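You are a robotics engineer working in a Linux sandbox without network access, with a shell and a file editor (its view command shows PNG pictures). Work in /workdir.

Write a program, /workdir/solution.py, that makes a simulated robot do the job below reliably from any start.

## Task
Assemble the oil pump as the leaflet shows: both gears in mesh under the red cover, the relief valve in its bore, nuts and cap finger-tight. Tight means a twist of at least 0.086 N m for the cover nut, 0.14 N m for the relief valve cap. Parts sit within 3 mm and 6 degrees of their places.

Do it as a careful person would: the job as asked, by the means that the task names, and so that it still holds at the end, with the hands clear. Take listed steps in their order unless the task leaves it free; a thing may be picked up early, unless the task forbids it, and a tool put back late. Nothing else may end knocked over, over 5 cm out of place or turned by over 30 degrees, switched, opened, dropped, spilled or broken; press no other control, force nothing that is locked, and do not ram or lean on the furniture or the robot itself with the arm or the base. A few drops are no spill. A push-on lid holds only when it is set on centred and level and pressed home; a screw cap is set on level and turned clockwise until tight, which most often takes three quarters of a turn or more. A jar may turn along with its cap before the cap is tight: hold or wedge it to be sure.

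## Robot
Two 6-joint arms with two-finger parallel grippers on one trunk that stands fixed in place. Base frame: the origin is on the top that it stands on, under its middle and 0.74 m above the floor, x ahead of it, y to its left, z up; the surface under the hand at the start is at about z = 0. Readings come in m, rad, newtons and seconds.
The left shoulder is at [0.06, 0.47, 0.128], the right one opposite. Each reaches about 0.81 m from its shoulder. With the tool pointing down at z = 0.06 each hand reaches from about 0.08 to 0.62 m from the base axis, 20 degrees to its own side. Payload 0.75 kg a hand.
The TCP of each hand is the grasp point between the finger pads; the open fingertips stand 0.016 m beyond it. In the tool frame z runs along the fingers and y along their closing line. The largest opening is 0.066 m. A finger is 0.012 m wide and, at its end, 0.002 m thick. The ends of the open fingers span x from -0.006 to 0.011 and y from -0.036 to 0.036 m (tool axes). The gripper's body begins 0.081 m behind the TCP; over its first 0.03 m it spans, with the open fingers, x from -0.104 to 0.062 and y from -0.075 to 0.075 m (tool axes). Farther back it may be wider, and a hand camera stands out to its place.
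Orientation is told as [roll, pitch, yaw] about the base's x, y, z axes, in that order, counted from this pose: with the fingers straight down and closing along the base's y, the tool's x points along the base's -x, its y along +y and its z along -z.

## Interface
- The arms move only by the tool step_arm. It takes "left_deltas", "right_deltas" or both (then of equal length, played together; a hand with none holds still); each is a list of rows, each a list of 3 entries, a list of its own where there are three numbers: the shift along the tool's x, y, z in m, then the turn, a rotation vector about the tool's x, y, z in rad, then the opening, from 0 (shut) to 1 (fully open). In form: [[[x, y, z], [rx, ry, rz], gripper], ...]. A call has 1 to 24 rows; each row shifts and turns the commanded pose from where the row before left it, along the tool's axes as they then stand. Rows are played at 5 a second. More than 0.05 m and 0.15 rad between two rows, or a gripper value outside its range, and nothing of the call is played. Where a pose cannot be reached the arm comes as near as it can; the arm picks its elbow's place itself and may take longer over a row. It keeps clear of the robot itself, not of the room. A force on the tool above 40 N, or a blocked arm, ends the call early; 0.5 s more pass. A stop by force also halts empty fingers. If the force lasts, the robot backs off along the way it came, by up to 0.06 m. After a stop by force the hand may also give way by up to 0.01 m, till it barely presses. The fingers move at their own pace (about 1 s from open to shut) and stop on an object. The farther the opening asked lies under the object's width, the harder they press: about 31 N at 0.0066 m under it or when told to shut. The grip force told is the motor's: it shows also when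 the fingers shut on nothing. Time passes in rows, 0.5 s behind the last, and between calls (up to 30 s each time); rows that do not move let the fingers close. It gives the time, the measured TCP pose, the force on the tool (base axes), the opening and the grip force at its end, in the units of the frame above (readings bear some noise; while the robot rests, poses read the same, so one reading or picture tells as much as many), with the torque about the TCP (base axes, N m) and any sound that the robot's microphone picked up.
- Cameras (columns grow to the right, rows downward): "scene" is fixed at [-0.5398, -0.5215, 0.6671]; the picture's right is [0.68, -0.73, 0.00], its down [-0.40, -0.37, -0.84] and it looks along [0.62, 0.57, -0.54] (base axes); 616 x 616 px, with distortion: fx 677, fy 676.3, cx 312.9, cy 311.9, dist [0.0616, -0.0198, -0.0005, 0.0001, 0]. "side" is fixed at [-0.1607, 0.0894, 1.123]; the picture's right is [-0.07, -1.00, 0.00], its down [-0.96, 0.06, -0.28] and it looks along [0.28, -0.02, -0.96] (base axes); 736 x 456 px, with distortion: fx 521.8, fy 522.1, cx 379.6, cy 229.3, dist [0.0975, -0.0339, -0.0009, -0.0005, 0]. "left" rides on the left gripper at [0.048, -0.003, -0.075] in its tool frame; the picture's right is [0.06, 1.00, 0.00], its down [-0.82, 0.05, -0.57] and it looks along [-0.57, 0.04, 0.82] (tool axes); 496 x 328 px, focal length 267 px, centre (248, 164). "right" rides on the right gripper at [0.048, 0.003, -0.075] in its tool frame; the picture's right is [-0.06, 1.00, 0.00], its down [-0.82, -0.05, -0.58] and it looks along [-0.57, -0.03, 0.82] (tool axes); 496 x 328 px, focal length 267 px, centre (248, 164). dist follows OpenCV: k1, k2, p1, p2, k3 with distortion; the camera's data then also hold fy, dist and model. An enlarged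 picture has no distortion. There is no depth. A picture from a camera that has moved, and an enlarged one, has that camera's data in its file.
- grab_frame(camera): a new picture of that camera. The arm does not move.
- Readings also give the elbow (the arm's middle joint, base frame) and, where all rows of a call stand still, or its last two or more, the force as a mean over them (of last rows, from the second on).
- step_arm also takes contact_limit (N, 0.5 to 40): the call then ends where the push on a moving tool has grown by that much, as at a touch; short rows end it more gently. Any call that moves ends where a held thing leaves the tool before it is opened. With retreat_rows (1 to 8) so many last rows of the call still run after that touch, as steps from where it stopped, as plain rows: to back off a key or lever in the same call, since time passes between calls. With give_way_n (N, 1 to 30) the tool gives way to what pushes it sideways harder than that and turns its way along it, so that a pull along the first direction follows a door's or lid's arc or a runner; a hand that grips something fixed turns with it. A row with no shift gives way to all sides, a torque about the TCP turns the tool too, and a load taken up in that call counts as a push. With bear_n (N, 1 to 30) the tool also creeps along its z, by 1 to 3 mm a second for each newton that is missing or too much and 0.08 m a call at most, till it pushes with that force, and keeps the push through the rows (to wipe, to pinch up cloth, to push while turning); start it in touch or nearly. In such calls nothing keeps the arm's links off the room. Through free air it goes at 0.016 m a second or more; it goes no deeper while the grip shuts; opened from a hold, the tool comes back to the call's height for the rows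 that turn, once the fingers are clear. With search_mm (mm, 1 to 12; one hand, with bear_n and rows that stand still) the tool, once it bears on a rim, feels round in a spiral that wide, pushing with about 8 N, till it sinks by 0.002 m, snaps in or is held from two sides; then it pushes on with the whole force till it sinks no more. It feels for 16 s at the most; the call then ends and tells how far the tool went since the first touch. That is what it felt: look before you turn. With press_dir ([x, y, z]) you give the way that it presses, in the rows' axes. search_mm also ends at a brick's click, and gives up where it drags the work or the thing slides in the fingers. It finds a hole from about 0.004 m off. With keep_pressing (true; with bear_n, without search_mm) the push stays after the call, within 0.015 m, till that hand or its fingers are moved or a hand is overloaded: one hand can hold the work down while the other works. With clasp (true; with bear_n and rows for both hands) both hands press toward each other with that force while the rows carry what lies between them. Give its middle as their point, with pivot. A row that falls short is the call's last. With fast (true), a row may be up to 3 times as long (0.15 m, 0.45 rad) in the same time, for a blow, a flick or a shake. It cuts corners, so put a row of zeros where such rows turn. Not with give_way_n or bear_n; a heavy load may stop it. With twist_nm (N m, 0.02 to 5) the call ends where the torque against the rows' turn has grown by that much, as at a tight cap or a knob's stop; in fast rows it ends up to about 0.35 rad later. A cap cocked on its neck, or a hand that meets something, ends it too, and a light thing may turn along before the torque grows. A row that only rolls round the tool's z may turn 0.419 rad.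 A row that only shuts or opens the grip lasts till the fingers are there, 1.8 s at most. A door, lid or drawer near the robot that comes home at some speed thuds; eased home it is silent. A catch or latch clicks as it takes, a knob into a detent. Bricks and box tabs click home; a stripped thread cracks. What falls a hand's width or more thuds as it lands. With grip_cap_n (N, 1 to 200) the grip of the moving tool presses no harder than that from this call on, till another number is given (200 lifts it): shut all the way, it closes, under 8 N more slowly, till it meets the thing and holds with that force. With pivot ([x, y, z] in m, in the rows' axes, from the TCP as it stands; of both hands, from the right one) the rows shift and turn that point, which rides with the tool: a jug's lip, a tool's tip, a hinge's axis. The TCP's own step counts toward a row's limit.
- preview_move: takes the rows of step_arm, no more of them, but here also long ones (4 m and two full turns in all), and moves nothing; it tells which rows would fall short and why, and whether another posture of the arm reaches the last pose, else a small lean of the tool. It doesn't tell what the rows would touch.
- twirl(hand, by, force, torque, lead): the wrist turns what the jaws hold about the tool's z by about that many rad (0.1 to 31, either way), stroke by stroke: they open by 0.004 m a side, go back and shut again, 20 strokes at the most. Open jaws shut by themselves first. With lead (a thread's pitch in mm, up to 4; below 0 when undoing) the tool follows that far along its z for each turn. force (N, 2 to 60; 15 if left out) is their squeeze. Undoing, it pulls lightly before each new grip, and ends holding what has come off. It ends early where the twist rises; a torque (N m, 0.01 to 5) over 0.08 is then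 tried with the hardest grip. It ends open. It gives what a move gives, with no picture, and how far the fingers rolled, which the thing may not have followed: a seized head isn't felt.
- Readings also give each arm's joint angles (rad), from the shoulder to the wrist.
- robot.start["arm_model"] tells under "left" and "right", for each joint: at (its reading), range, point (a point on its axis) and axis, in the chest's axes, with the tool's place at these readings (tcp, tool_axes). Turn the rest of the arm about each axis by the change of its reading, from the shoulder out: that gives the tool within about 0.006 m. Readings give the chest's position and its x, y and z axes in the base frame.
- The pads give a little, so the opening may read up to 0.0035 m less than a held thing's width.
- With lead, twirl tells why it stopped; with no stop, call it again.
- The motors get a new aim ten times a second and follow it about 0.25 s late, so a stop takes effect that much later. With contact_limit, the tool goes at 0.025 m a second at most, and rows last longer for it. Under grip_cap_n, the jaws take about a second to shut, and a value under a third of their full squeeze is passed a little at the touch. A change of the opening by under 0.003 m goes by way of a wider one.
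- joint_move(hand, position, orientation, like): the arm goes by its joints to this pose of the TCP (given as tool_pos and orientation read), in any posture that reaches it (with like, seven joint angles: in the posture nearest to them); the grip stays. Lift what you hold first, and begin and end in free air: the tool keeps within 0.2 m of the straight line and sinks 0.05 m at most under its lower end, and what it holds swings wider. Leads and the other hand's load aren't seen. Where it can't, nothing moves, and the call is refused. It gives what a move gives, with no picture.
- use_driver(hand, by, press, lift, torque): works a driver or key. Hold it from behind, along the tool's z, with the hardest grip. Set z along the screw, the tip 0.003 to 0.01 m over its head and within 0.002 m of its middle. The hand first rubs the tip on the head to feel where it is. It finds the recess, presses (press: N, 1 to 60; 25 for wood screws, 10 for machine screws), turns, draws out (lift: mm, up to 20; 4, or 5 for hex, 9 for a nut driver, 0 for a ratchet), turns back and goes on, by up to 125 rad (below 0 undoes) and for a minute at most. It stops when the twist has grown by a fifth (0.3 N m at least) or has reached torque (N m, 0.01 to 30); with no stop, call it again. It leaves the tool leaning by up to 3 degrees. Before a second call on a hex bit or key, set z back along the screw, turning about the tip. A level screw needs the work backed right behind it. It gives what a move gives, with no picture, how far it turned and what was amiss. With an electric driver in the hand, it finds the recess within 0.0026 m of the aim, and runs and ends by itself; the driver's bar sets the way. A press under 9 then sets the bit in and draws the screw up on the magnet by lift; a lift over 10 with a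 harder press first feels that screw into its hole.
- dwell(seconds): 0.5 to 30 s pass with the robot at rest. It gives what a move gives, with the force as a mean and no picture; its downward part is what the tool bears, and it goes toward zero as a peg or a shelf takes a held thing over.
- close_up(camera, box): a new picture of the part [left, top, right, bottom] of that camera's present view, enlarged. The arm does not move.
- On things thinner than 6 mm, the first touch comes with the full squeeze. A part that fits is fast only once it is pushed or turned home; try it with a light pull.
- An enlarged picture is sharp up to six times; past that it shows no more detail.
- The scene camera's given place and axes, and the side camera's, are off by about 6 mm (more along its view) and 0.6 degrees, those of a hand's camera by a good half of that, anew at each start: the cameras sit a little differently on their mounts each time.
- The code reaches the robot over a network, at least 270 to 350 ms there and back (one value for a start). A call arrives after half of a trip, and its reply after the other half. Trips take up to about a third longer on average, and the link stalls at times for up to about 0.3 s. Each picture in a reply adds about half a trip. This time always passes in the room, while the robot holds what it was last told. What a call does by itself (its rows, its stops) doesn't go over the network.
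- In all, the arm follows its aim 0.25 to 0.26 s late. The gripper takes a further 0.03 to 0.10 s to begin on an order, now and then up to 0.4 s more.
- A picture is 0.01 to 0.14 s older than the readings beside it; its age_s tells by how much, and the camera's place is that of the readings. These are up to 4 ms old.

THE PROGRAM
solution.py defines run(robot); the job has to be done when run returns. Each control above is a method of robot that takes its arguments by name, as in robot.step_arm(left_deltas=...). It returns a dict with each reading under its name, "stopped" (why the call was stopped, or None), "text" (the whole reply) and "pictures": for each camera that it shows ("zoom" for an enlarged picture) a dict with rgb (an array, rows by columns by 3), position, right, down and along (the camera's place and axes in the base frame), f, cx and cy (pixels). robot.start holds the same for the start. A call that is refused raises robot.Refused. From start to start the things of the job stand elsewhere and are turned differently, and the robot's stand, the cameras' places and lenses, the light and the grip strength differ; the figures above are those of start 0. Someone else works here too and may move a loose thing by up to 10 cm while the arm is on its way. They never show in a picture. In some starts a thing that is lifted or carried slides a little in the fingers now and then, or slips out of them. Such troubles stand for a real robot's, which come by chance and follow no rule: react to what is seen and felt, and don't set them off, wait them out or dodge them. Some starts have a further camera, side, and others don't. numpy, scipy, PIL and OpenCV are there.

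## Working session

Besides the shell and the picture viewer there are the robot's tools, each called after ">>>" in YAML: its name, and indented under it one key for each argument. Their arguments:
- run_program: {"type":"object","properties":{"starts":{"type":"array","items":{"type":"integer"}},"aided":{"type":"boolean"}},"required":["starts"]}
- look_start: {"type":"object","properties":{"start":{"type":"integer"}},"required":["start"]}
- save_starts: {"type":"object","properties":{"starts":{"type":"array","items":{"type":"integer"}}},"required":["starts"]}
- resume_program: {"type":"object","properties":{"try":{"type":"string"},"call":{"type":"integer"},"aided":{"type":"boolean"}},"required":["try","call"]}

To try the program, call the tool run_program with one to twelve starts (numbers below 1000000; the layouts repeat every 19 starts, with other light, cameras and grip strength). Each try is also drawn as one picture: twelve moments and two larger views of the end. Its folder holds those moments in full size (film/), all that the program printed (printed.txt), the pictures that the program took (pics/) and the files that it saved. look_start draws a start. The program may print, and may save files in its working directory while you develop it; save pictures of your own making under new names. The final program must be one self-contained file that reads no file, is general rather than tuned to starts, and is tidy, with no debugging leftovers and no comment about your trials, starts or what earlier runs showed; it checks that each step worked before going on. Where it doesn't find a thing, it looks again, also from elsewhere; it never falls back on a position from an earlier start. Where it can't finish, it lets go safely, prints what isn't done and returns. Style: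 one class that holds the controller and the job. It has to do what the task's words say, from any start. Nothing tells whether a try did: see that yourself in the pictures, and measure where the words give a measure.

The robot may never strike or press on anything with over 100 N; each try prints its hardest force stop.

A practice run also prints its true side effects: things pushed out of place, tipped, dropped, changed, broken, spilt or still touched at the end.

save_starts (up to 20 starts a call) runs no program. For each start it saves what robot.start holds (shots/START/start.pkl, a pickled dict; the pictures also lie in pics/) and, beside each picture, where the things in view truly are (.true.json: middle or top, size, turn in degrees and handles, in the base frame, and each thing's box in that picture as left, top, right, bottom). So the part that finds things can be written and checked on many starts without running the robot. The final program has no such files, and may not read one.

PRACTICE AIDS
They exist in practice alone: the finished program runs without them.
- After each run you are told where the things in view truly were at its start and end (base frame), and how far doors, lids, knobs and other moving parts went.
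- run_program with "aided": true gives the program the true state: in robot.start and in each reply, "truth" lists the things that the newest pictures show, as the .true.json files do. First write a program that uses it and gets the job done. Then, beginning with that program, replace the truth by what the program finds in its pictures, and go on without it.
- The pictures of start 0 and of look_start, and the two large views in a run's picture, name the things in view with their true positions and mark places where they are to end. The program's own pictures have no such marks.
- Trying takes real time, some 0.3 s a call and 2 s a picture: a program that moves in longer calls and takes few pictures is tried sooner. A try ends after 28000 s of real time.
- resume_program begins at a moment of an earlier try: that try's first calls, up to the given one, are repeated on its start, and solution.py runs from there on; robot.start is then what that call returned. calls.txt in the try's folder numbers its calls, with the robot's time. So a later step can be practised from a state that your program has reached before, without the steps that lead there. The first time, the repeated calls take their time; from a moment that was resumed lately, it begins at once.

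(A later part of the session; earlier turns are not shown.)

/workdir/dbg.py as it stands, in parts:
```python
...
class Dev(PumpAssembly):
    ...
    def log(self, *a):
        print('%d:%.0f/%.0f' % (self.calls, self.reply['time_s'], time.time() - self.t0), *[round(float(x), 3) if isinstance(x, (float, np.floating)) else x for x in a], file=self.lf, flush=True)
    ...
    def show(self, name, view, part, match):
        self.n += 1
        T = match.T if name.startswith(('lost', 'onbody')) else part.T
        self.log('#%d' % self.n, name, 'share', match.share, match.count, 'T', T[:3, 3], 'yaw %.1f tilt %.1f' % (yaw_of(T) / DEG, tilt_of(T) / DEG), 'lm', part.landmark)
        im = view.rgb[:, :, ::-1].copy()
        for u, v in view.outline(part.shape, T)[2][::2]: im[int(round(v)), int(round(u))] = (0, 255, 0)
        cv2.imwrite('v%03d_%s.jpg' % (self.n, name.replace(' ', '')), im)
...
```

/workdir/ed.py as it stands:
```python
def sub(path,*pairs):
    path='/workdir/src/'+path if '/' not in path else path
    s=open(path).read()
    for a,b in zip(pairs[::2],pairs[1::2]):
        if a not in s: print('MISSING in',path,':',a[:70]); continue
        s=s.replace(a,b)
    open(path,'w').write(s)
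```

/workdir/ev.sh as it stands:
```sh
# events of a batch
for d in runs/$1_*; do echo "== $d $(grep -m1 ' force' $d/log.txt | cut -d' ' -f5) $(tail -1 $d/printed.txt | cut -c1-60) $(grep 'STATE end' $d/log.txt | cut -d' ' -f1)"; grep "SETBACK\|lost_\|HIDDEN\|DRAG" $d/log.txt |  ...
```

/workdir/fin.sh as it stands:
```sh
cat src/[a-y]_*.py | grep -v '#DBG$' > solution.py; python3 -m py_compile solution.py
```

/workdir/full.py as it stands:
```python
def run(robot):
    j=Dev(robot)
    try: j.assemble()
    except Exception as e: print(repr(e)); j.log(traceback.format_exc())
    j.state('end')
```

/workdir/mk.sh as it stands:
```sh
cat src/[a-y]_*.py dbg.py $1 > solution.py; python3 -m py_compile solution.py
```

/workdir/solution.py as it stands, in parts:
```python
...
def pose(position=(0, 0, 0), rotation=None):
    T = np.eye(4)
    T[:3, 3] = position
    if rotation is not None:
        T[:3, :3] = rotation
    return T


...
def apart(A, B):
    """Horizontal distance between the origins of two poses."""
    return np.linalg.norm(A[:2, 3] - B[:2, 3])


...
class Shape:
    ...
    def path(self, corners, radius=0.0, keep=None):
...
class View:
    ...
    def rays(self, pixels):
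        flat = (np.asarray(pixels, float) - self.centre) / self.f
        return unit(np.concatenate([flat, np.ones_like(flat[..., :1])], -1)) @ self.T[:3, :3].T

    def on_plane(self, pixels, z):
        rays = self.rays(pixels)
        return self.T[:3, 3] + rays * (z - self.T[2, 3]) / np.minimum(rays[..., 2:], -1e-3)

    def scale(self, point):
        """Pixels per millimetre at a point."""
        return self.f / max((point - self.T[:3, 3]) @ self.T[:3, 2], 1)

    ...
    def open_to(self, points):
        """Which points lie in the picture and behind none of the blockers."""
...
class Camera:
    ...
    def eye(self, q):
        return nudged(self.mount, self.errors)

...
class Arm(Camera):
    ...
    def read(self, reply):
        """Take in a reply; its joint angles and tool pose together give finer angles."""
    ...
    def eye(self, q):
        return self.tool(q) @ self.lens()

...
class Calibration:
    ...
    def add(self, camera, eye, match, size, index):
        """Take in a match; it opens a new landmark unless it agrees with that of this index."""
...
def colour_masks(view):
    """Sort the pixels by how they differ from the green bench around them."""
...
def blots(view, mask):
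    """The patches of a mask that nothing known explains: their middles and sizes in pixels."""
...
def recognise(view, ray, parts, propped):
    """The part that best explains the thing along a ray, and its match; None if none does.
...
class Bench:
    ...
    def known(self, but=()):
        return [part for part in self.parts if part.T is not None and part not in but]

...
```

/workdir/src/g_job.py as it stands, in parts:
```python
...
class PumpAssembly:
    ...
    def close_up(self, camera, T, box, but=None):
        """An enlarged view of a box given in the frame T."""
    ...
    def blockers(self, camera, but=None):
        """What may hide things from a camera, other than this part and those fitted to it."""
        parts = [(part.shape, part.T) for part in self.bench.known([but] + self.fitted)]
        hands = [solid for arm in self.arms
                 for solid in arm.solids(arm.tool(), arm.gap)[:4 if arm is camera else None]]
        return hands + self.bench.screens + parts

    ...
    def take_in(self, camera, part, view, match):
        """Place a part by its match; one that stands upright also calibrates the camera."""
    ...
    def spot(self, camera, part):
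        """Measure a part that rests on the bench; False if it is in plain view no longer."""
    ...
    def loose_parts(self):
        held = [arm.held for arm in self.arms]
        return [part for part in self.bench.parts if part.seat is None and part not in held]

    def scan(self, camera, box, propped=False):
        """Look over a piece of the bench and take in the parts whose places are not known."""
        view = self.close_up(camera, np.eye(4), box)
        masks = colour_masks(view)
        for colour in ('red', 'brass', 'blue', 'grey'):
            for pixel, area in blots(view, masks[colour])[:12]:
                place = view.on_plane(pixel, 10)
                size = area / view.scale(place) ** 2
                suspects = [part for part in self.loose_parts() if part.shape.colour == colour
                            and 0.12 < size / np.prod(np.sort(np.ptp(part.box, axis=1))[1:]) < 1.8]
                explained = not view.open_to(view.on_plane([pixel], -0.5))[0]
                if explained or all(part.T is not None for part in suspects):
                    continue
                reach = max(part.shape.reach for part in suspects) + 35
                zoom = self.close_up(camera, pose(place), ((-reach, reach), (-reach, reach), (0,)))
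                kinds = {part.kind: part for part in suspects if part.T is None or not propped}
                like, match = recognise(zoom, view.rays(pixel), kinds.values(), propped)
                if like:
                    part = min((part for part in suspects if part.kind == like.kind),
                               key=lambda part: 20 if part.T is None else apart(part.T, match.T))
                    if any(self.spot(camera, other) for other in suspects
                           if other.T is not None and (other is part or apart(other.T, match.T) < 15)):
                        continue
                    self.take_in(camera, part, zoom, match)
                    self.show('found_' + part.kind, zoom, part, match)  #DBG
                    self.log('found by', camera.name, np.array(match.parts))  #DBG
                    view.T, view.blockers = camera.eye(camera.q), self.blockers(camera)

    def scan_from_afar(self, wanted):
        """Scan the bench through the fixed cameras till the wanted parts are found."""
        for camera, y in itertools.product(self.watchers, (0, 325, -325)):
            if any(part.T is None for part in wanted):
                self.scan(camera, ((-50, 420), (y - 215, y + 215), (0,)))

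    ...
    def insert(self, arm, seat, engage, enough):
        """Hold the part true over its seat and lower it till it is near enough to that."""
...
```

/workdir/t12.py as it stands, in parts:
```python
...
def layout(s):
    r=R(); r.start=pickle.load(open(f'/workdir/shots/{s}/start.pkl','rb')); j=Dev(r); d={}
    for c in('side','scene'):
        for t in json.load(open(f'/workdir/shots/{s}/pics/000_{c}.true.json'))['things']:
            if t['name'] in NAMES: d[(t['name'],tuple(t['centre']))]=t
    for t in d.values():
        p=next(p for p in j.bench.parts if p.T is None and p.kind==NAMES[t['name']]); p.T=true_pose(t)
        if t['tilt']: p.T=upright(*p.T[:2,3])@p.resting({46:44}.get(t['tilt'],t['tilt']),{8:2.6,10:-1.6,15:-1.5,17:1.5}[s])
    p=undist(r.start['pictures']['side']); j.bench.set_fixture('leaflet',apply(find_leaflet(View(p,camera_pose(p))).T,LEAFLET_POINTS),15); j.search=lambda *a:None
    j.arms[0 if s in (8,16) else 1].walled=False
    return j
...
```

```bash
cd /workdir; cat > tmp/e3.py <<'EOF'
import sys; sys.path.insert(0,'/workdir')
from ed import sub
s=open('/workdir/src/g_job.py').read()
a=s.index('    def scan(self, camera, box'); b=s.index('    def scan_from_afar')
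new='''    def identify(self, camera, view, pixel, suspects, propped):
        """Take a close look at the thing at a pixel, and take it in if it is one of these parts."""
        reach = max(part.shape.reach for part in suspects) + 35
        box = (-reach, reach), (-reach, reach), (0,)
        zoom = self.close_up(camera, pose(view.on_plane(pixel, 10)), box)
        kinds = {part.kind: part for part in suspects if part.T is None or not propped}
        like, match = recognise(zoom, view.rays(pixel), kinds.values(), propped)
        if not like:
            return
        part = min((part for part in suspects if part.kind == like.kind),
                   key=lambda part: 20 if part.T is None else apart(part.T, match.T))
        rivals = [other for other in suspects
                  if other.T is not None and (other is part or apart(other.T, match.T) < 15)]
        if not any(self.spot(camera, other) for other in rivals):
            self.take_in(camera, part, zoom, match)
            self.show('found_' + part.kind, zoom, part, match)  #DBG
            self.log('found by', camera.name, np.array(match.parts))  #DBG
            view.T, view.blockers = camera.eye(camera.q), self.blockers(camera)

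    def scan(self, camera, box, propped=False):
        """Look over a piece of the bench for the parts whose places are not known."""
        view = self.close_up(camera, np.eye(4), box)
        masks = colour_masks(view)
        for colour in ('red', 'brass', 'blue', 'grey'):
            for pixel, area in blots(view, masks[colour])[:12]:
                size = area / view.scale(view.on_plane(pixel, 10)) ** 2
                suspects = [part for part in self.loose_parts() if part.shape.colour == colour
                            and 0.12 < size / np.prod(np.sort(np.ptp(part.box, axis=1))[1:]) < 1.8]
                unexplained = view.open_to(view.on_plane([pixel], -0.5))[0]
                if unexplained and any(part.T is None for part in suspects):
                    self.identify(camera, view, pixel, suspects, propped)

'''
open('/workdir/src/g_job.py','w').write(s[:a]+new+s[b:])
EOF
python3 tmp/e3.py; for f in src/*.py; do awk -v f=$f 'length>100 && !/#DBG$/ {print f":"NR": "$0}' $f; done; sh fin.sh
cat > tmp/lint.py <<'EOF'
import ast,sys,builtins,symtable
src=open(sys.argv[1]).read(); t=ast.parse(src)
top=symtable.symtable(src,'s','exec'); g={s.get_name() for s in top.get_symbols() if s.is_assigned() or s.is_imported() or s.is_namespace()}
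used=set()
def walk(tb):
    for s in tb.get_symbols():
        if s.is_referenced() and (s.is_global()): used.add(s.get_name())
        if s.is_global() and s.is_referenced() and s.get_name() not in g and not hasattr(builtins,s.get_name()): print('undefined',s.get_name(),tb.get_name())
    for c in tb.get_children(): walk(c)
walk(top); print('unused globals',g-used)
for f in ast.walk(t):
    if isinstance(f,ast.FunctionDef):
        st={n.id for n in ast.walk(f) if isinstance(n,ast.Name) and isinstance(n.ctx,ast.Store)}|{a.arg for a in f.args.args}
        ld={n.id for n in ast.walk(f) if isinstance(n,ast.Name) and isinstance(n.ctx,ast.Load)}
        if st-ld-{'_','self'}: print(f.name,'unused',st-ld-{'_','self'})
st={n.attr for n in ast.walk(t) if isinstance(n,ast.Attribute) and isinstance(n.ctx,ast.Store)}|{f.name for c in ast.walk(t) if isinstance(c,ast.ClassDef) for f in c.body if isinstance(f,ast.FunctionDef)}
ld={n.attr for n in ast.walk(t) if isinstance(n,ast.Attribute) and isinstance(n.ctx,ast.Load)}
print('unused attrs',st-ld)
print('self attrs not defined',{n.attr for n in ast.walk(t) if isinstance(n,ast.Attribute) and isinstance(n.value,ast.Name) and n.value.id in('self','arm','part','grip','match','view')}-st)
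EOF
python3 tmp/lint.py solution.py; (timeout 550 python3 t12.py 0 > tmp/p0.txt 2>&1 &  timeout 550 python3 t12.py 1 > tmp/p1.txt 2>&1; wait); cat tmp/p0.txt tmp/p1.txt | cut -c1-200
```

```text
unused globals {'run'}
eye unused {'q'}
solve unused {'landmark'}
rested unused {'share'}
unused attrs set()
self attrs not defined {'DROOP', 'FRICTION', 'BINS', 'GIVE', 'CELL', 'LOAD_FRICTION', 'JOINTS', 'LEAST_STEP'}
0 7 dri:L(7,17) idl:L(7,9) cov:L(13,21) nut:R(10,13)l300 nut:R(11,10)r300 plu:R/15(17,13) spr:R(7,3) cap:R(7,3)r300
2 5 dri:R(7,6) idl:L(7,6) cov:L(12,18) nut:R(13,19)l300 nut:R(10,10)r300 plu:R(8,9) spr:R(7,3) cap:R(13,2)r300
4 10 dri:R/15(18,5) idl:L>140,0,0>R(7,6) cov:L>80,140,0>R/15(25,20) nut:R(11,11)r300 nut:R(12,12)r300 plu:R(15,12) spr:R(7,5) cap:R(7,7)r300
6 8 dri:R(14,5) idl:R(19,8) cov:L/15(19,26) nut:R/15(12,13)r300 nut:R(10,10)r300 plu:R(37,9) spr:R(7,3) cap:R(7,3)r300
8 6 dri:R(10,7) idl:R(7,6) cov:R(10,21) nut:L(10,17)l120 nut:L(30,12)l300 plu:R(13,8) spr:L(7,12) cap:L(7,12)r300
10 9 dri:L/60>220,180,0>L(7,5) idl:L(7,8) cov:L(12,15) nut:R(17,10)r300 nut:R/15(11,21)l300 plu:R(9,20) spr:R(7,14) cap:R/15(45,7)l300
12 7 dri:L(7,9) idl:L(7,9) cov:L/15(7,11) nut:R(10,16)l300 nut:R(11,11)r300 plu:L(7,8) spr:R(14,11) cap:R(8,11)l300
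14 8 dri:R(9,7) idl:R(20,5) cov:L>120,100,0>R(18,5) nut:R/15(11,9)r300 nut:R(11,12)r300 plu:R(9,10) spr:R/15(8,2) cap:R(7,4)r300
16 8 dri:R(7,6) idl:R(22,6) cov:R(11,17) nut:L(10,17)r180 nut:L(10,21)r300 plu:R/15(15,12) spr:L/15(21,10) cap:L/15(7,10)r300
18 9 dri:L(9,8) idl:L(21,6) cov:L/15(48,25) nut:R>119,0,0>L(11,10)l300 nut:R/15(11,25)l300 plu:L/15(16,12) spr:R/15(7,18) cap:R/15(39,26)l300
1 12 dri:L>80,99,0>R/15(16,5) idl:L>80,99,0>R/15(16,9) cov:R(13,23) nut:R(15,12)r300 nut:R/15(24,10)r300 plu:R/15(8,25) spr:R/15(7,13) cap:R/15(7,19)NOTURN
3 23 dri:R(15,6) idl:L>120,0,0>R(7,7) cov:L>80,100,0>R/15(22,20) nut:R/24(41,10)r300 nut:R/15(28,10)r300 plu:R(8,8) spr:R(7,2) cap:R(13,2)r300
5 6 dri:L(7,6) idl:L(7,7) cov:L(10,17) nut:R(10,12)l300 nut:R/15(44,20)l300 plu:R(7,13) spr:R(10,7) cap:R(7,7)l300
7 8 dri:L(11,5) idl:L(7,8) cov:L/15(7,10) nut:R(10,17)l300 nut:L(14,10)l300 plu:R/15(8,25) spr:L(19,3) cap:L/15(14,5)l300
9 12 dri:L>120,19,0>R(9,6) idl:R/15(17,5) cov:L/24>160,120,0>R/15(26,16) nut:R(10,11)r300 nut:R(10,11)r300 plu:R(7,11) spr:R/15(7,3) cap:R(7,5)r300
11 7 dri:L/15(7,14) idl:R(12,6) cov:L/15(7,15) nut:R(10,10)r300 nut:R(11,12)r300 plu:R(18,8) spr:R(19,2) cap:R(7,2)r300
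13 9 dri:R(11,5) idl:L/15(7,15) cov:L/15(13,28) nut:R(16,13)r300 nut:R(24,10)r300 plu:R/15(7,13) spr:R(7,3) cap:R(7,3)r300
15 5 dri:L/60>199,19,0>L(7,6) idl:L(7,7) cov:L/15(13,17) nut:L(12,12)l300 nut:L(26,10)l300 plu:L(15,10) spr:R/15(7,15) cap:R/15(9,15)l300
17 7 dri:L/60>207,38,44>L>160,39,0>R(13,6) idl:L>160,39,0>R(13,7) cov:L>220,60,0>R(23,16) nut:R/15(32,11)r300 nut:R/15(20,10)r300 plu:R(7,8) spr:R(19,2) cap:R(14,2)r300
```

```bash
cd /workdir; sh mk.sh full.py
```

```text
(no output)
```

>>> run_program:
  starts: [87,88,89,90,91,92,95,96,97,98,99,100]
  aided: true

```text
start 87: the program ran to its end; ended at 968 s after 559 calls; force stops 0; side effects: none; picture: runs/034_start87/film.png
truly, at the start (base frame, m): oil pump body middle [0.203, -0.097, 0.039], turned -161.0 degrees; drive gear middle [0.278, 0.298, 0.035], turned 143.0 degrees; idler gear middle [0.203, 0.023, 0.025], turned 164.0 degrees; pump cover middle [0.039, 0.247, 0.013], turned 92.0 degrees; relief plunger middle [0.107, 0.082, 0.018], turned -33.0 degrees; relief spring middle [0.174, -0.326, 0.014], turned 67.0 degrees; cover nut middle [0.172, -0.228, 0.006], turned 131.0 degrees; cover nut middle [0.096, -0.2, 0.006], turned 173.0 degrees; relief valve cap middle [0.016, -0.151, 0.017], turned 121.0 degrees; duct tape middle [0.5, -0.45, 0.024], turned -78.0 degrees; leaflet middle [0.444, -0.047, 0.133], turned -104.0 degrees
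truly, at the end (base frame, m): oil pump body middle [0.2, -0.102, 0.039], turned -160.0 degrees; drive gear middle [0.213, -0.086, 0.047], turned -41.0 degrees; idler gear middle [0.18, -0.097, 0.037], turned 134.0 degrees; pump cover middle [0.197, -0.092, 0.061], turned -161.0 degrees; relief plunger middle [0.213, -0.138, 0.052], turned -13.0 degrees; relief spring middle [0.213, -0.138, 0.062], turned 117.0 degrees; cover nut middle [0.243, -0.075, 0.067], turned -68.0 degrees; cover nut middle [0.15, -0.108, 0.067], turned 126.0 degrees; relief valve cap middle [0.213, -0.138, 0.065], turned 155.0 degrees; duct tape middle [0.5, -0.45, 0.024], turned -78.0 degrees; leaflet middle [0.444, -0.047, 0.133], turned -104.0 degrees
The oil pump is assembled.

start 88: the program ran to its end; ended at 1069 s after 586 calls; force stops 0; side effects: none; picture: runs/034_start88/film.png
truly, at the start (base frame, m): oil pump body middle [0.193, 0.005, 0.039], turned 12.0 degrees; drive gear middle [0.279, 0.379, 0.035], turned -128.0 degrees; idler gear middle [0.101, 0.198, 0.025], turned -76.0 degrees; pump cover middle [0.101, 0.289, 0.013], turned 7.0 degrees; relief plunger middle [0.258, 0.131, 0.018], turned -104.0 degrees; relief spring middle [0.041, -0.094, 0.014], turned 72.0 degrees; cover nut middle [-0.003, -0.216, 0.006], turned -84.0 degrees; cover nut middle [0.099, -0.126, 0.006], turned 53.0 degrees; relief valve cap middle [0.275, -0.154, 0.017], turned -123.0 degrees; leaflet middle [0.455, 0.107, 0.133], turned -91.0 degrees; duct tape middle [0.5, -0.35, 0.024], turned -78.0 degrees
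truly, at the end (base frame, m): oil pump body middle [0.19, 0.004, 0.039], turned 15.0 degrees; drive gear middle [0.176, -0.012, 0.047], turned -150.0 degrees; idler gear middle [0.21, -0.003, 0.037], turned -162.0 degrees; pump cover middle [0.193, -0.007, 0.061], turned 15.0 degrees; relief plunger middle [0.18, 0.041, 0.052], turned -122.0 degrees; relief spring middle [0.18, 0.04, 0.062], turned 79.0 degrees; cover nut middle [0.24, 0.005, 0.067], turned -30.0 degrees; cover nut middle [0.146, -0.02, 0.068], turned -56.0 degrees; relief valve cap middle [0.18, 0.041, 0.065], turned 50.0 degrees; duct tape middle [0.5, -0.35, 0.024], turned -78.0 degrees; leaflet middle [0.455, 0.107, 0.133], turned -91.0 degrees
The oil pump is assembled.

start 89: the program ran to its end; ended at 1043 s after 578 calls; force stops 0; side effects: none; picture: runs/034_start89/film.png
truly, at the start (base frame, m): oil pump body middle [0.224, -0.1, 0.039], turned 79.0 degrees; drive gear middle [0.074, -0.065, 0.035], turned 68.0 degrees; idler gear middle [0.267, 0.253, 0.025], turned -91.0 degrees; pump cover middle [0.032, 0.268, 0.013], turned -39.0 degrees; relief plunger middle [0.105, -0.329, 0.018], turned 62.0 degrees; relief spring middle [0.214, -0.339, 0.014], turned -39.0 degrees; cover nut middle [0.265, -0.236, 0.006], turned 64.0 degrees; cover nut middle [0.004, -0.285, 0.006], turned 52.0 degrees; relief valve cap middle [0.111, -0.194, 0.017], turned -174.0 degrees; leaflet middle [0.431, -0.05, 0.133], turned -94.0 degrees; duct tape middle [0.5, -0.45, 0.024], turned -78.0 degrees
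truly, at the end (base frame, m): oil pump body middle [0.221, -0.105, 0.039], turned 78.0 degrees; drive gear middle [0.229, -0.125, 0.047], turned 168.0 degrees; idler gear middle [0.236, -0.09, 0.037], turned -174.0 degrees; pump cover middle [0.233, -0.108, 0.061], turned 78.0 degrees; relief plunger middle [0.184, -0.097, 0.052], turned 6.0 degrees; relief spring middle [0.183, -0.098, 0.062], turned -68.0 degrees; cover nut middle [0.243, -0.06, 0.067], turned 137.0 degrees; cover nut middle [0.223, -0.156, 0.067], turned -13.0 degrees; relief valve cap middle [0.184, -0.097, 0.065], turned 112.0 degrees; duct tape middle [0.5, -0.45, 0.024], turned -78.0 degrees; leaflet middle [0.431, -0.05, 0.133], turned -94.0 degrees
The oil pump is assembled.

start 90: the program ran to its end; ended at 989 s after 579 calls; force stops 0; side effects: none; picture: runs/034_start90/film.png
truly, at the start (base frame, m): oil pump body middle [0.144, -0.109, 0.039], turned -71.0 degrees; drive gear middle [0.149, 0.016, 0.035], turned 153.0 degrees; idler gear middle [0.252, 0.035, 0.025], turned 119.0 degrees; pump cover middle [0.013, 0.268, 0.013], turned -47.0 degrees; relief plunger middle [0.249, -0.228, 0.018], turned 92.0 degrees; relief spring middle [0.047, -0.32, 0.014], turned 60.0 degrees; cover nut middle [0.17, -0.35, 0.006], turned -70.0 degrees; cover nut middle [0.021, -0.124, 0.006], turned -176.0 degrees; relief valve cap middle [0.153, -0.276, 0.017], turned 54.0 degrees; duct tape middle [0.5, -0.45, 0.024], turned -78.0 degrees; leaflet middle [0.403, -0.001, 0.133], turned -90.0 degrees
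truly, at the end (base frame, m): oil pump body middle [0.144, -0.116, 0.039], turned -72.0 degrees; drive gear middle [0.128, -0.103, 0.047], turned 33.0 degrees; idler gear middle [0.139, -0.137, 0.037], turned 21.0 degrees; pump cover middle [0.134, -0.12, 0.061], turned -72.0 degrees; relief plunger middle [0.181, -0.104, 0.052], turned -169.0 degrees; relief spring middle [0.182, -0.103, 0.062], turned 152.0 degrees; cover nut middle [0.148, -0.166, 0.067], turned -25.0 degrees; cover nut middle [0.118, -0.073, 0.067], turned 35.0 degrees; relief valve cap middle [0.181, -0.104, 0.065], turned -174.0 degrees; duct tape middle [0.5, -0.45, 0.024], turned -78.0 degrees
The oil pump is assembled.

start 91: the program ran to its end; ended at 1065 s after 486 calls; force stops 0; side effects: none; picture: runs/034_start91/film.png
truly, at the start (base frame, m): oil pump body middle [0.139, 0.136, 0.039], turned -126.0 degrees; drive gear middle [0.102, 0.312, 0.02], turned 98.0 degrees; idler gear middle [0.273, 0.376, 0.025], turned 24.0 degrees; pump cover middle [0.014, 0.3, 0.013], turned 97.0 degrees; relief plunger middle [0.172, -0.053, 0.018], turned 124.0 degrees; relief spring middle [-0.005, -0.179, 0.014], turned 25.0 degrees; cover nut middle [0.108, -0.008, 0.006], turned -121.0 degrees; cover nut middle [0.04, -0.093, 0.006], turned -117.0 degrees; relief valve cap middle [0.066, -0.267, 0.017], turned -18.0 degrees; leaflet middle [0.445, 0.03, 0.133], turned -87.0 degrees; duct tape middle [0.5, -0.35, 0.024], turned -78.0 degrees
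truly, at the end (base frame, m): oil pump body middle [0.139, 0.136, 0.039], turned -126.0 degrees; drive gear middle [0.083, 0.222, 0.035], turned -79.0 degrees; idler gear middle [0.14, 0.157, 0.037], turned -147.0 degrees; pump cover middle [0.014, 0.3, 0.013], turned 97.0 degrees; relief plunger middle [0.172, -0.053, 0.018], turned 124.0 degrees; relief spring middle [-0.005, -0.179, 0.014], turned 25.0 degrees; cover nut middle [0.108, -0.008, 0.006], turned -121.0 degrees; cover nut middle [0.04, -0.093, 0.006], turned -117.0 degrees; relief valve cap middle [0.066, -0.267, 0.017], turned -18.0 degrees; duct tape middle [0.5, -0.35, 0.024], turned -78.0 degrees
Not done: idler, cover, nut, nut, plunger, spring, cap; the idler did not go in.

start 92: the program ran to its end; ended at 1015 s after 563 calls; force stops 0; side effects: none; picture: runs/034_start92/film.png
truly, at the start (base frame, m): oil pump body middle [0.147, -0.063, 0.039], turned 174.0 degrees; drive gear middle [0.028, -0.13, 0.035], turned -3.0 degrees; idler gear middle [0.22, -0.378, 0.025], turned 162.0 degrees; pump cover middle [0.217, -0.2, 0.013], turned 15.0 degrees; relief plunger middle [0.289, 0.049, 0.018], turned 157.0 degrees; relief spring middle [0.019, 0.075, 0.014], turned 88.0 degrees; cover nut middle [0.115, 0.102, 0.006], turned -16.0 degrees; cover nut middle [0.174, 0.275, 0.006], turned -115.0 degrees; relief valve cap middle [0.168, 0.148, 0.017], turned 9.0 degrees
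truly, at the end (base frame, m): oil pump body middle [0.147, -0.073, 0.039], turned 171.0 degrees; drive gear middle [0.166, -0.064, 0.047], turned 65.0 degrees; idler gear middle [0.132, -0.059, 0.037], turned 150.0 degrees; pump cover middle [0.149, -0.061, 0.061], turned 170.0 degrees; relief plunger middle [0.141, -0.112, 0.052], turned -68.0 degrees; relief spring middle [0.14, -0.112, 0.062], turned 82.0 degrees; cover nut middle [0.1, -0.054, 0.067], turned 6.0 degrees; cover nut middle [0.197, -0.07, 0.068], turned 102.0 degrees; relief valve cap middle [0.141, -0.111, 0.065], turned 136.0 degrees
The oil pump is assembled.

start 95: the program ran to its end; ended at 986 s after 568 calls; force stops 0; side effects: none; picture: runs/034_start95/film.png
truly, at the start (base frame, m): oil pump body middle [0.149, -0.045, 0.039], turned 102.0 degrees; drive gear middle [0.022, 0.153, 0.035], turned -53.0 degrees; idler gear middle [0.085, 0.231, 0.025], turned 46.0 degrees; pump cover middle [0.136, 0.121, 0.013], turned -46.0 degrees; relief plunger middle [0.048, -0.053, 0.018], turned 72.0 degrees; relief spring middle [0.148, -0.169, 0.014], turned 110.0 degrees; cover nut middle [0.16, -0.221, 0.006], turned 169.0 degrees; cover nut middle [0.317, -0.23, 0.006], turned -13.0 degrees; relief valve cap middle [0.047, -0.245, 0.017], turned 1.0 degrees; duct tape middle [0.5, -0.45, 0.024], turned -78.0 degrees; leaflet middle [0.423, 0.072, 0.133], turned -98.0 degrees
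truly, at the end (base frame, m): oil pump body middle [0.148, -0.048, 0.039], turned 102.0 degrees; drive gear middle [0.162, -0.062, 0.047], turned 81.0 degrees; idler gear middle [0.155, -0.028, 0.037], turned 69.0 degrees; pump cover middle [0.159, -0.046, 0.061], turned 103.0 degrees; relief plunger middle [0.11, -0.055, 0.052], turned 113.0 degrees; relief spring middle [0.11, -0.055, 0.062], turned 70.0 degrees; cover nut middle [0.148, 0.003, 0.067], turned 117.0 degrees; cover nut middle [0.169, -0.093, 0.068], turned 63.0 degrees; relief valve cap middle [0.11, -0.056, 0.065], turned -85.0 degrees; duct tape middle [0.5, -0.45, 0.024], turned -78.0 degrees; leaflet middle [0.423, 0.072, 0.133], turned -98.0 degrees
The oil pump is assembled.

start 96: the program ran to its end; ended at 1264 s after 755 calls; force stops 0; side effects: none; picture: runs/034_start96/film.png
truly, at the start (base frame, m): oil pump body middle [0.045, -0.3, 0.039], turned -169.0 degrees; drive gear middle [0.123, 0.179, 0.035], turned 133.0 degrees; idler gear middle [0.328, 0.267, 0.025], turned 109.0 degrees; pump cover middle [0.147, 0.014, 0.013], turned -90.0 degrees; relief plunger middle [0.233, -0.04, 0.018], turned 52.0 degrees; relief spring middle [0.171, -0.253, 0.014], turned 118.0 degrees; cover nut middle [0.231, -0.192, 0.006], turned 90.0 degrees; cover nut middle [0.27, -0.044, 0.006], turned -165.0 degrees; relief valve cap middle [0.111, -0.117, 0.017], turned -32.0 degrees; duct tape middle [0.5, -0.35, 0.024], turned -78.0 degrees
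truly, at the end (base frame, m): oil pump body middle [0.046, -0.272, 0.039], turned -166.0 degrees; drive gear middle [0.06, -0.257, 0.047], turned 25.0 degrees; idler gear middle [0.026, -0.265, 0.037], turned 93.0 degrees; pump cover middle [0.043, -0.261, 0.061], turned -166.0 degrees; relief plunger middle [0.056, -0.31, 0.052], turned 54.0 degrees; relief spring middle [0.055, -0.309, 0.062], turned 155.0 degrees; cover nut middle [0.091, -0.249, 0.067], turned 149.0 degrees; cover nut middle [-0.004, -0.273, 0.067], turned -14.0 degrees; relief valve cap middle [0.055, -0.31, 0.065], turned -39.0 degrees; duct tape middle [0.5, -0.35, 0.024], turned -78.0 degrees
The oil pump is assembled.

start 97: the program ran to its end; ended at 1060 s after 562 calls; force stops 0; side effects: none; picture: runs/034_start97/film.png
truly, at the start (base frame, m): oil pump body middle [0.203, -0.011, 0.039], turned 114.0 degrees; drive gear middle [0.118, -0.195, 0.035], turned -60.0 degrees; idler gear middle [0.182, 0.279, 0.025], turned -38.0 degrees; pump cover middle [0.092, 0.167, 0.013], turned -32.0 degrees; relief plunger middle [0.318, -0.403, 0.018], turned -127.0 degrees; relief spring middle [0.215, -0.137, 0.014], turned 153.0 degrees; cover nut middle [0.05, -0.103, 0.006], turned 62.0 degrees; cover nut middle [0.067, -0.255, 0.006], turned -72.0 degrees; relief valve cap middle [0.274, -0.124, 0.017], turned -3.0 degrees; leaflet middle [0.44, -0.085, 0.133], turned -92.0 degrees; duct tape middle [0.5, -0.45, 0.024], turned -78.0 degrees
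truly, at the end (base frame, m): oil pump body middle [0.199, -0.011, 0.039], turned 112.0 degrees; drive gear middle [0.217, -0.023, 0.047], turned -99.0 degrees; idler gear middle [0.203, 0.01, 0.037], turned -56.0 degrees; pump cover middle [0.21, -0.007, 0.061], turned 112.0 degrees; relief plunger middle [0.163, -0.025, 0.052], turned -110.0 degrees; relief spring middle [0.164, -0.025, 0.062], turned 128.0 degrees; cover nut middle [0.191, 0.039, 0.067], turned 39.0 degrees; cover nut middle [0.228, -0.052, 0.067], turned -112.0 degrees; relief valve cap middle [0.163, -0.025, 0.065], turned -151.0 degrees; duct tape middle [0.5, -0.45, 0.024], turned -78.0 degrees; leaflet middle [0.44, -0.085, 0.133], turned -92.0 degrees
The oil pump is assembled.

start 98: the program ran to its end; ended at 1117 s after 641 calls; force stops 0; side effects: none; picture: runs/034_start98/film.png
truly, at the start (base frame, m): oil pump body middle [0.094, -0.198, 0.039], turned 147.0 degrees; drive gear middle [0.085, -0.016, 0.035], turned 67.0 degrees; idler gear middle [0.236, 0.399, 0.025], turned 71.0 degrees; pump cover middle [0.129, 0.204, 0.013], turned 170.0 degrees; relief plunger middle [0.272, -0.032, 0.018], turned 49.0 degrees; relief spring middle [0.143, -0.085, 0.014], turned -3.0 degrees; cover nut middle [0.119, -0.362, 0.006], turned 52.0 degrees; cover nut middle [0.39, -0.204, 0.006], turned 2.0 degrees; relief valve cap middle [0.235, 0.025, 0.017], turned -41.0 degrees; leaflet middle [0.447, 0.059, 0.133], turned -80.0 degrees; duct tape middle [0.5, -0.35, 0.024], turned -78.0 degrees
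truly, at the end (base frame, m): oil pump body middle [0.093, -0.202, 0.039], turned 144.0 degrees; drive gear middle [0.114, -0.203, 0.047], turned -170.0 degrees; idler gear middle [0.086, -0.183, 0.037], turned -99.0 degrees; pump cover middle [0.1, -0.193, 0.061], turned 144.0 degrees; relief plunger middle [0.071, -0.234, 0.052], turned 63.0 degrees; relief spring middle [0.072, -0.233, 0.062], turned -6.0 degrees; cover nut middle [0.14, -0.221, 0.067], turned 29.0 degrees; cover nut middle [0.06, -0.164, 0.067], turned 71.0 degrees; relief valve cap middle [0.071, -0.234, 0.065], turned -45.0 degrees; duct tape middle [0.5, -0.35, 0.024], turned -78.0 degrees; leaflet middle [0.447, 0.059, 0.133], turned -80.0 degrees
The oil pump is assembled.

start 99: the program ran to its end; ended at 1038 s after 582 calls; force stops 0; side effects: none; picture: runs/034_start99/film.png
truly, at the start (base frame, m): oil pump body middle [0.152, -0.289, 0.039], turned -172.0 degrees; drive gear middle [0.159, 0.113, 0.035], turned 33.0 degrees; idler gear middle [0.297, 0.398, 0.025], turned -116.0 degrees; pump cover middle [0.053, 0.256, 0.013], turned 173.0 degrees; relief plunger middle [0.112, 0.061, 0.018], turned -175.0 degrees; relief spring middle [0.302, -0.248, 0.014], turned -60.0 degrees; cover nut middle [0.006, -0.136, 0.006], turned 123.0 degrees; cover nut middle [0.214, -0.011, 0.006], turned 26.0 degrees; relief valve cap middle [0.13, -0.073, 0.017], turned 128.0 degrees; leaflet middle [0.435, 0.082, 0.133], turned -108.0 degrees; duct tape middle [0.5, -0.35, 0.024], turned -78.0 degrees
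truly, at the end (base frame, m): oil pump body middle [0.149, -0.294, 0.039], turned -172.0 degrees; drive gear middle [0.164, -0.281, 0.047], turned -36.0 degrees; idler gear middle [0.13, -0.285, 0.037], turned 142.0 degrees; pump cover middle [0.147, -0.283, 0.061], turned -172.0 degrees; relief plunger middle [0.154, -0.333, 0.052], turned 173.0 degrees; relief spring middle [0.154, -0.332, 0.062], turned 13.0 degrees; cover nut middle [0.196, -0.276, 0.067], turned -157.0 degrees; cover nut middle [0.099, -0.29, 0.067], turned -41.0 degrees; relief valve cap middle [0.154, -0.333, 0.065], turned 150.0 degrees; duct tape middle [0.5, -0.35, 0.024], turned -78.0 degrees; leaflet middle [0.435, 0.082, 0.133], turned -108.0 degrees
The oil pump is assembled.

start 100: the program ran to its end; ended at 1045 s after 576 calls; force stops 0; side effects: none; picture: runs/034_start100/film.png
truly, at the start (base frame, m): oil pump body middle [0.181, 0.042, 0.039], turned -132.0 degrees; drive gear middle [0.188, 0.178, 0.035], turned -6.0 degrees; idler gear middle [0.003, 0.226, 0.025], turned 106.0 degrees; pump cover middle [0.101, 0.254, 0.013], turned 74.0 degrees; relief plunger middle [0.118, -0.206, 0.018], turned 131.0 degrees; relief spring middle [0.033, -0.115, 0.014], turned 91.0 degrees; cover nut middle [0.225, -0.075, 0.006], turned 115.0 degrees; cover nut middle [0.068, -0.33, 0.006], turned 70.0 degrees; relief valve cap middle [0.126, -0.101, 0.017], turned 77.0 degrees; leaflet middle [0.436, 0.095, 0.133], turned -89.0 degrees; duct tape middle [0.5, -0.35, 0.024], turned -78.0 degrees
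truly, at the end (base frame, m): oil pump body middle [0.177, 0.053, 0.039], turned -133.0 degrees; drive gear middle [0.18, 0.073, 0.047], turned -28.0 degrees; idler gear middle [0.157, 0.047, 0.037], turned -111.0 degrees; pump cover middle [0.169, 0.06, 0.061], turned -133.0 degrees; relief plunger middle [0.205, 0.027, 0.052], turned -170.0 degrees; relief spring middle [0.205, 0.027, 0.062], turned -44.0 degrees; cover nut middle [0.135, 0.024, 0.067], turned 92.0 degrees; cover nut middle [0.202, 0.097, 0.067], turned -163.0 degrees; relief valve cap middle [0.205, 0.027, 0.065], turned 126.0 degrees; duct tape middle [0.5, -0.35, 0.024], turned -78.0 degrees; leaflet middle [0.436, 0.095, 0.133], turned -89.0 degrees
The oil pump is assembled.
```

```bash
cd /workdir; sh ev.sh 034 | grep -v glimpse; grep -v -E "settle|lower|found by" runs/034_start91/log.txt | cut -c1-170 | head -130
```

```text
== runs/034_start100 32.3 The oil pump is assembled. 576:1045/1663
110:222/373 #47 lost_cover share 0.121 494 T [106.21 248.32   7.42] yaw 74.5 tilt 3.0 lm 0
112:222/378 SETBACK the cover was not where it had been
== runs/034_start87 33.2 The oil pump is assembled. 559:968/1556
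== runs/034_start88 28.8 The oil pump is assembled. 586:1069/1636
== runs/034_start89 28.0 The oil pump is assembled. 578:1043/1647
79:192/353 #34 lost_idler share 0.13 538 T [267.33 237.53  12.95] yaw 37.2 tilt 6.5 lm 7
81:192/377 SETBACK the idler was not where it had been
== runs/034_start90 22.0 The oil pump is assembled. 579:988/1651
== runs/034_start91 26.2 Not done: idler, cover, nut, nut, plunger, spring, cap; the  486:1065/1783
71:200/527 HIDDEN cap
155:496/988 SETBACK the drive did not go in
237:704/1277 SETBACK the idler did not go in
253:728/1321 SETBACK the idler did not go in
276:759/1374 SETBACK the idler did not go in
292:782/1411 SETBACK the idler did not go in
309:808/1439 SETBACK the idler did not go in
322:824/1465 SETBACK the idler did not go in
336:845/1495 SETBACK the idler did not go in
350:864/1518 SETBACK the idler did not go in
== runs/034_start92 28.1 The oil pump is assembled. 563:1015/1632
== runs/034_start95 31.0 The oil pump is assembled. 568:986/1639
80:183/400 #38 lost_idler share 0.042 496 T [100.32 225.26   9.09] yaw 35.0 tilt 5.4 lm 7
88:183/428 SETBACK the idler was not where it had been
== runs/034_start96 26.0 The oil pump is assembled. 755:1264/1981
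47:104/243 DRAG right [  47.43 -259.      0.  ] 156.887
== runs/034_start97 33.3 The oil pump is assembled. 562:1060/1709
== runs/034_start98 24.8 The oil pump is assembled. 641:1117/1762
255:491/774 SETBACK the fingers did not close well on the nut
== runs/034_start99 32.7 The oil pump is assembled. 582:1038/1707
137:296/496 #53 lost_cover share 0.123 389 T [ 41.8 256.1  -4.8] yaw 174.3 tilt 9.0 lm 0
139:296/501 SETBACK the cover was not where it had been
1:0/1     TRUE body [129.7  142.76   0.  ] -126.0 0
1:0/1     TRUE drive [102. 312.  -8.] 98.0 90
1:0/1     TRUE idler [273. 376.   0.] 24.0 0
1:0/1     TRUE cover [ 14. 300.   0.] 97.0 0
1:0/1     TRUE plunger [172. -53.   0.] 124.0 0
1:0/1     TRUE spring [  -5. -179.    0.] 25.0 0
1:0/1     TRUE nut [108.  -8.   0.] -121.0 0
1:0/1     TRUE nut [ 40. -93.   0.] -117.0 0
1:0/1     TRUE cap [  66. -267.    0.] -18.0 0
1:0/1     TRUE other leaflet (0.445, 0.03, 0.133) -87.0 0
1:0/1     TRUE other duct tape (0.5, -0.35, 0.024) -78.0 0
1:0/3 LEAFLET side 0.883 [442.82  37.    10.9 ] -87.209
1:0/3 fingers 0.917
1:0/3 ANCHOR left [0. 0. 0. 0. 0. 0.]
3:5/6 travel left 4 [330. 470. 170.] [ 0.47  0.46  1.09 -0.01 -0.29 -0.03]
3:5/7 fingers 0.946
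3:5/7 ANCHOR right [0. 0. 0. 0. 0. 0.]
6:14/12 travel right 4 [ 330. -470.  170.] [-0.03 -0.04  1.69  0.1   0.02  0.16]
8:14/22 #1 found_cover share 0.838 624 T [ 12.01 302.57  -0.02] yaw 97.3 tilt 0.0 lm 0
9:14/28 #2 found_gear rack share 0.906 404 T [196.66 290.98   0.01] yaw 90.2 tilt 0.0 lm 1
10:14/35 #3 found_valve rack share 0.71 321 T [ 192.81 -119.56   -0.02] yaw 90.4 tilt 0.0 lm 2
11:14/44 #4 found_nut share 0.937 442 T [102.58  -4.68  -0.05] yaw 59.2 tilt 0.0 lm 3
12:14/52 #5 found_nut share 0.943 439 T [ 36.85 -92.88  -0.04] yaw 2.4 tilt 0.0 lm 4
13:14/62 #6 found_spring share 0.921 354 T [  -7.2  -177.13    0.  ] yaw 0.6 tilt 0.0 lm 5
14:14/80 #7 found_body share 0.803 1361 T [129.17 142.8   -0.14] yaw -125.3 tilt 0.0 lm 6
16:14/149 #8 found_idler share 0.718 628 T [ 85.73 310.74  20.66] yaw 98.4 tilt 91.5 lm None
18:14/177 #9 look_idler share 0.712 628 T [ 85.97 310.69  20.54] yaw 98.5 tilt 91.4 lm None
19:14/188 #10 found_cap share 0.936 500 T [  67.05 -268.25   -0.12] yaw 43.0 tilt 0.0 lm 7
22:14/202 #11 found_plunger share 0.858 353 T [172.55 -53.21  -0.01] yaw 0.6 tilt 0.0 lm 8
25:14/221 #12 look_idler share 0.709 628 T [ 85.76 309.86  20.56] yaw 98.5 tilt 91.4 lm None
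30:14/262 #13 look_cap share 0.835 497 T [  70.42 -259.41   -0.16] yaw 43.5 tilt 0.0 lm 7
33:14/300 #14 look_idler share 0.74 635 T [ 92.66 314.66  19.85] yaw 98.4 tilt 90.0 lm None
38:14/361 #15 look_idler share 0.748 635 T [ 92.54 314.92  19.75] yaw 97.7 tilt 89.7 lm None
45:148/425 travel left 4 [217.73 244.73 230.  ] [ 0.95 -1.07 -1.93  0.21  0.23 -0.13]
46:148/426 #16 look_cover share 0.919 691 T [ 13.47 304.15   0.02] yaw 97.6 tilt 0.0 lm 0
50:148/450 #17 look_idler share 0.666 713 T [ 86.44 315.01  19.88] yaw 98.1 tilt 90.2 lm None
51:167/454 travel left 4 [107.75 199.18 230.  ] [-1.11 -0.8  -0.21 -0.27 -0.29 -0.03]
52:167/456 #18 look_body share 0.853 1449 T [132.53 144.85   0.04] yaw -125.6 tilt 0.0 lm 6
53:167/459 #19 look_nut share 0.88 415 T [111.22  -6.    -0.12] yaw 59.3 tilt 0.0 lm 3
54:167/460 #20 look_nut share 0.887 416 T [ 44.48 -92.44  -0.08] yaw 2.4 tilt 0.0 lm 4
55:167/461 #21 look_plunger share 0.841 347 T [176.03 -51.23   0.09] yaw -0.0 tilt 0.0 lm 8
60:188/489 travel left 4 [280. 400. 170.] [-0.3  -0.66  0.81 -0.16 -0.17 -0.03]
61:188/490 WALL left True 0.297
62:194/494 travel left 4 [330. 470. 170.] [ 1.37  0.7   0.04  0.06  0.13 -0.04]
64:200/502 travel right 4 [125.99 -95.77 230.  ] [-0.91  2.28  1.23  0.36 -0.09  0.19]
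65:200/507 #22 look_body share 0.762 1299 T [129.48 143.84  -0.03] yaw -126.3 tilt 0.0 lm 6
66:200/511 #23 look_nut share 0.866 419 T [105.69  -7.74  -0.12] yaw 58.5 tilt 0.0 lm 3
67:200/513 #24 look_nut share 0.867 429 T [ 37.46 -92.32  -0.13] yaw 2.5 tilt 0.0 lm 4
68:200/514 #25 look_plunger share 0.884 346 T [169.23 -53.79   0.03] yaw -1.2 tilt 0.0 lm 8
71:200/527 HIDDEN cap
72:218/531 travel right 4 [125.99 -95.77 230.  ] [-0.3  -1.33 -1.39 -0.14  0.13 -0.11]
73:218/532 #26 look_cap share 0.893 485 T [  61.21 -267.25   -0.25] yaw 41.2 tilt 0.0 lm 7
74:218/533 #27 look_nut share 0.899 426 T [104.46  -8.59  -0.  ] yaw 59.0 tilt 0.0 lm 3
75:218/534 #28 look_nut share 0.915 426 T [ 36.16 -93.45  -0.12] yaw 2.6 tilt 0.0 lm 4
76:218/536 #29 look_spring share 0.832 351 T [ -10.19 -178.75    0.15] yaw -0.5 tilt 0.0 lm 5
80:236/555 travel right 4 [ 280. -400.  170.] [-0.11 -1.27  0.07 -0.07 -0.31 -0.24]
81:236/556 WALL right False 0.753
82:242/560 travel right 4 [ 330. -470.  170.] [ 1.19  0.75  1.37  0.13 -0.16  0.14]
83:242/562 LEAFLET side 0.967 [442.51  25.66   2.09] -87.963
83:242/562 STATE surveyed cpu 150.858
83:242/562 left [-4.98 -0.09  2.35  0.33 -0.33  0.22] [ 0.35 -0.69  0.28  1.1  -0.92 -1.86  0.   -0.02  0.03  0.01  0.02  0.  ] [ 1.8   1.85 -1.18 -0.31 -2.7   1.46] [ 0.
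83:242/562 right [ 2.57  0.4  -0.   -0.25 -0.13 -0.06] [-1.7  -0.03 -0.29  0.37  4.66 -4.71  0.   -0.   -0.01  0.02  0.15  0.  ] [ 0.56 -0.77 -1.11 -0.53 -0.27 -0.89] [-0
83:242/563 SEARCH drive
87:242/590 #30 look_idler share 0.717 625 T [ 86.95 309.94  20.23] yaw 97.5 tilt 90.9 lm None
91:242/613 #31 look_idler share 0.709 628 T [ 86.94 309.91  20.36] yaw 97.6 tilt 91.1 lm None
97:242/651 #32 look_idler share 0.749 634 T [ 84.49 301.57  20.24] yaw 98.1 tilt 90.6 lm None
101:242/679 #33 look_idler share 0.743 635 T [ 84.41 301.94  19.9 ] yaw 97.6 tilt 90.1 lm None
104:314/690 travel right 4 [ 107.75 -199.18  230.  ] [-0.44  1.05 -1.02 -0.03 -0.12 -0.32]
105:314/691 #34 look_cap share 0.894 500 T [  59.7  -266.61   -0.33] yaw 41.6 tilt 0.0 lm 7
109:314/706 #35 look_idler share 0.707 628 T [ 86.85 310.49  20.33] yaw 97.7 tilt 91.0 lm None
114:314/750 #36 look_idler share 0.699 628 T [ 86.87 310.47  20.51] yaw 97.6 tilt 91.3 lm None
120:314/795 #37 look_idler share 0.742 635 T [ 85.17 303.06  20.04] yaw 97.8 tilt 90.3 lm None
124:314/826 #38 look_idler share 0.76 634 T [ 85.09 303.37  19.86] yaw 97.2 tilt 90.0 lm None
127:393/834 travel right 4 [ 330. -470.  170.] [ 0.41  0.04 -0.72  0.09  0.18 -0.03]
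129:400/837 travel left 4 [277.96 158.72 230.  ] [ 0.57  0.01  0.1   0.03 -0.03 -0.01]
130:400/838 #39 look_body share 0.809 1443 T [128.22 140.63   0.1 ] yaw -126.2 tilt 0.0 lm 6
132:400/844 #40 found_drive share 0.801 381 T [275.15 373.77   0.04] yaw 167.0 tilt 0.0 lm 9
132:400/846 PLAN drive left 0.0 lean 0.0 direct True
133:412/853 travel left 4 [277.72 372.23 129.94] [-0.34 -0.53 -0.19 -0.17 -0.33  0.06]
134:412/855 #41 look_drive share 0.614 513 T [275.94 372.39   0.19] yaw -157.0 tilt 0.0 lm 10
136:417/858 #42 look_drive share 0.62 621 T [275.69 372.9    0.26] yaw -120.9 tilt 0.0 lm 11
139:424/860 gap 12.3 force 26.2
140:424/861     TRUE idler [274. 376.   0.] 24.0 1
140:424/874 hold change [-0.06 -0.54 -0.12 -0.05  0.02  1.11] gap 12.3
140:424/874 #43 held_drive share 0.646 461 T [276.09 372.53   0.38] yaw -122.0 tilt 0.1 lm None
142:439/882     TRUE idler [272. 376.  24.] 24.0 1
142:439/895 hold change [-0.14 -0.1  -0.19  0.07 -0.27 -0.02] gap 12.3
142:439/895 #44 held_drive share 0.653 461 T [274.13 372.62  24.39] yaw -121.6 tilt 0.3 lm None
143:456/906 travel left 4 [138.89 151.5  114.68] [-2.55  1.11 -0.57 -0.07 -0.08 -0.3 ]
144:456/906     TRUE idler [142. 155.  61.] -115.0 0
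144:456/921 hold change [-0.08  0.1  -0.12 -0.01 -0.13 -0.59] gap 12.0
144:456/921 #45 held_drive share 0.581 449 T [141.57 152.82  61.59] yaw 99.6 tilt 0.1 lm None
145:456/932     TRUE idler [142. 157.  59.] -115.0 1
145:456/932 #46 look_body share 0.779 326 T [128.33 137.91   0.47] yaw -126.6 tilt 0.0 lm 6
147:472/936     TRUE idler [140. 154.  41.] -116.0 0
147:472/950 hold change [-0.02  0.02 -0.12  0.03 -0.04 -0.34] gap 12.0
147:472/950 #47 held_drive share 0.552 449 T [138.32 151.58  39.58] yaw 98.7 tilt 0.1 lm None
148:472/963     TRUE idler [140. 155.  37.] -117.0 0
148:472/964 #48 look_body share 0.782 298 T [127.86 137.76   0.76] yaw -125.9 tilt 0.0 lm 6
153:494/971 SHORT drive 17.7
155:496/974     TRUE body [129.7  141.76   0.  ] -126.0 0
155:496/974     TRUE idler [140. 154.  43.] -114.0 2
155:496/988 hold change [-1.32  0.43 -0.07 -0.55 -1.85 -2.6 ] gap 12.3
155:496/988 #49 held_drive share 0.491 456 T [137.11 150.25  41.6 ] yaw 101.8 tilt 2.0 lm None
155:496/988 SETBACK the drive did not go in
155:496/989 ANCHOR left [ 0.64 -4.06  3.51 -0.6  -7.99 -2.25]
157:514/1009 travel left 4 [136.36 149.7  115.01] [ 0.26 -1.5   1.52 -0.39 -0.1  -0.05]
158:514/1010     TRUE idler [140. 157.  63.] -146.0 0
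158:514/1022 hold change [ 0.   -0.07 -0.54  0.23 -0.3  -0.15] gap 12.3
158:514/1022 #50 held_drive share 0.591 460 T [137.68 153.95  60.64] yaw 69.3 tilt 0.6 lm None
159:514/1036     TRUE idler [141. 155.  66.] -146.0 0
159:514/1037 #51 look_body share 0.911 639 T [126.97 142.07  -0.38] yaw -125.8 tilt 0.0 lm 12
161:529/1040     TRUE idler [138. 160.  38.] -146.0 0
161:529/1054 hold change [ 0.23 -0.12 -0.39  0.11 -0.04 -0.15] gap 12.3
161:529/1054 #52 held_drive share 0.576 462 T [136.24 157.76  38.07] yaw 69.7 tilt 0.4 lm None
162:529/1069     TRUE idler [138. 161.  35.] -146.0 1
162:529/1069 #53 look_body share 0.83 612 T [127.52 137.75   1.25] yaw -125.9 tilt 0.0 lm 13
166:548/1074     TRUE idler [140. 153.  42.] -146.0 0
166:548/1089 hold change [ 0.03 -0.13 -0.48  0.22 -0.1  -0.13] gap 12.3
166:548/1089 #54 held_drive share 0.578 464 T [137.94 151.25  40.83] yaw 69.3 tilt 0.3 lm None
167:548/1100     TRUE idler [140. 151.  42.] -146.0 1
167:548/1100 #55 look_body share 0.86 620 T [127.31 142.89  -1.44] yaw -126.0 tilt 0.0 lm 14
169:566/1104     TRUE idler [139. 159.  37.] -146.0 0
169:566/1118 hold change [ 0.32  0.05 -0.29 -0.07  0.18 -0.05] gap 12.3
169:566/1118 #56 held_drive share 0.567 466 T [137.72 157.74  36.42] yaw 69.2 tilt 0.4 lm None
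170:566/1130     TRUE idler [139. 161.  37.] -146.0 0
170:566/1131 #57 look_body share 0.831 617 T [128.25 139.37  -0.73] yaw -126.1 tilt 0.0 lm 15
180:596/1145 SHORT drive 0.266
184:601/1150     TRUE idler [140. 156.  12.] -146.0 0
184:601/1151 #58 look_body share 0.799 905 T [127.9  140.36  -0.28] yaw -126.1 tilt 0.0 lm 15
```

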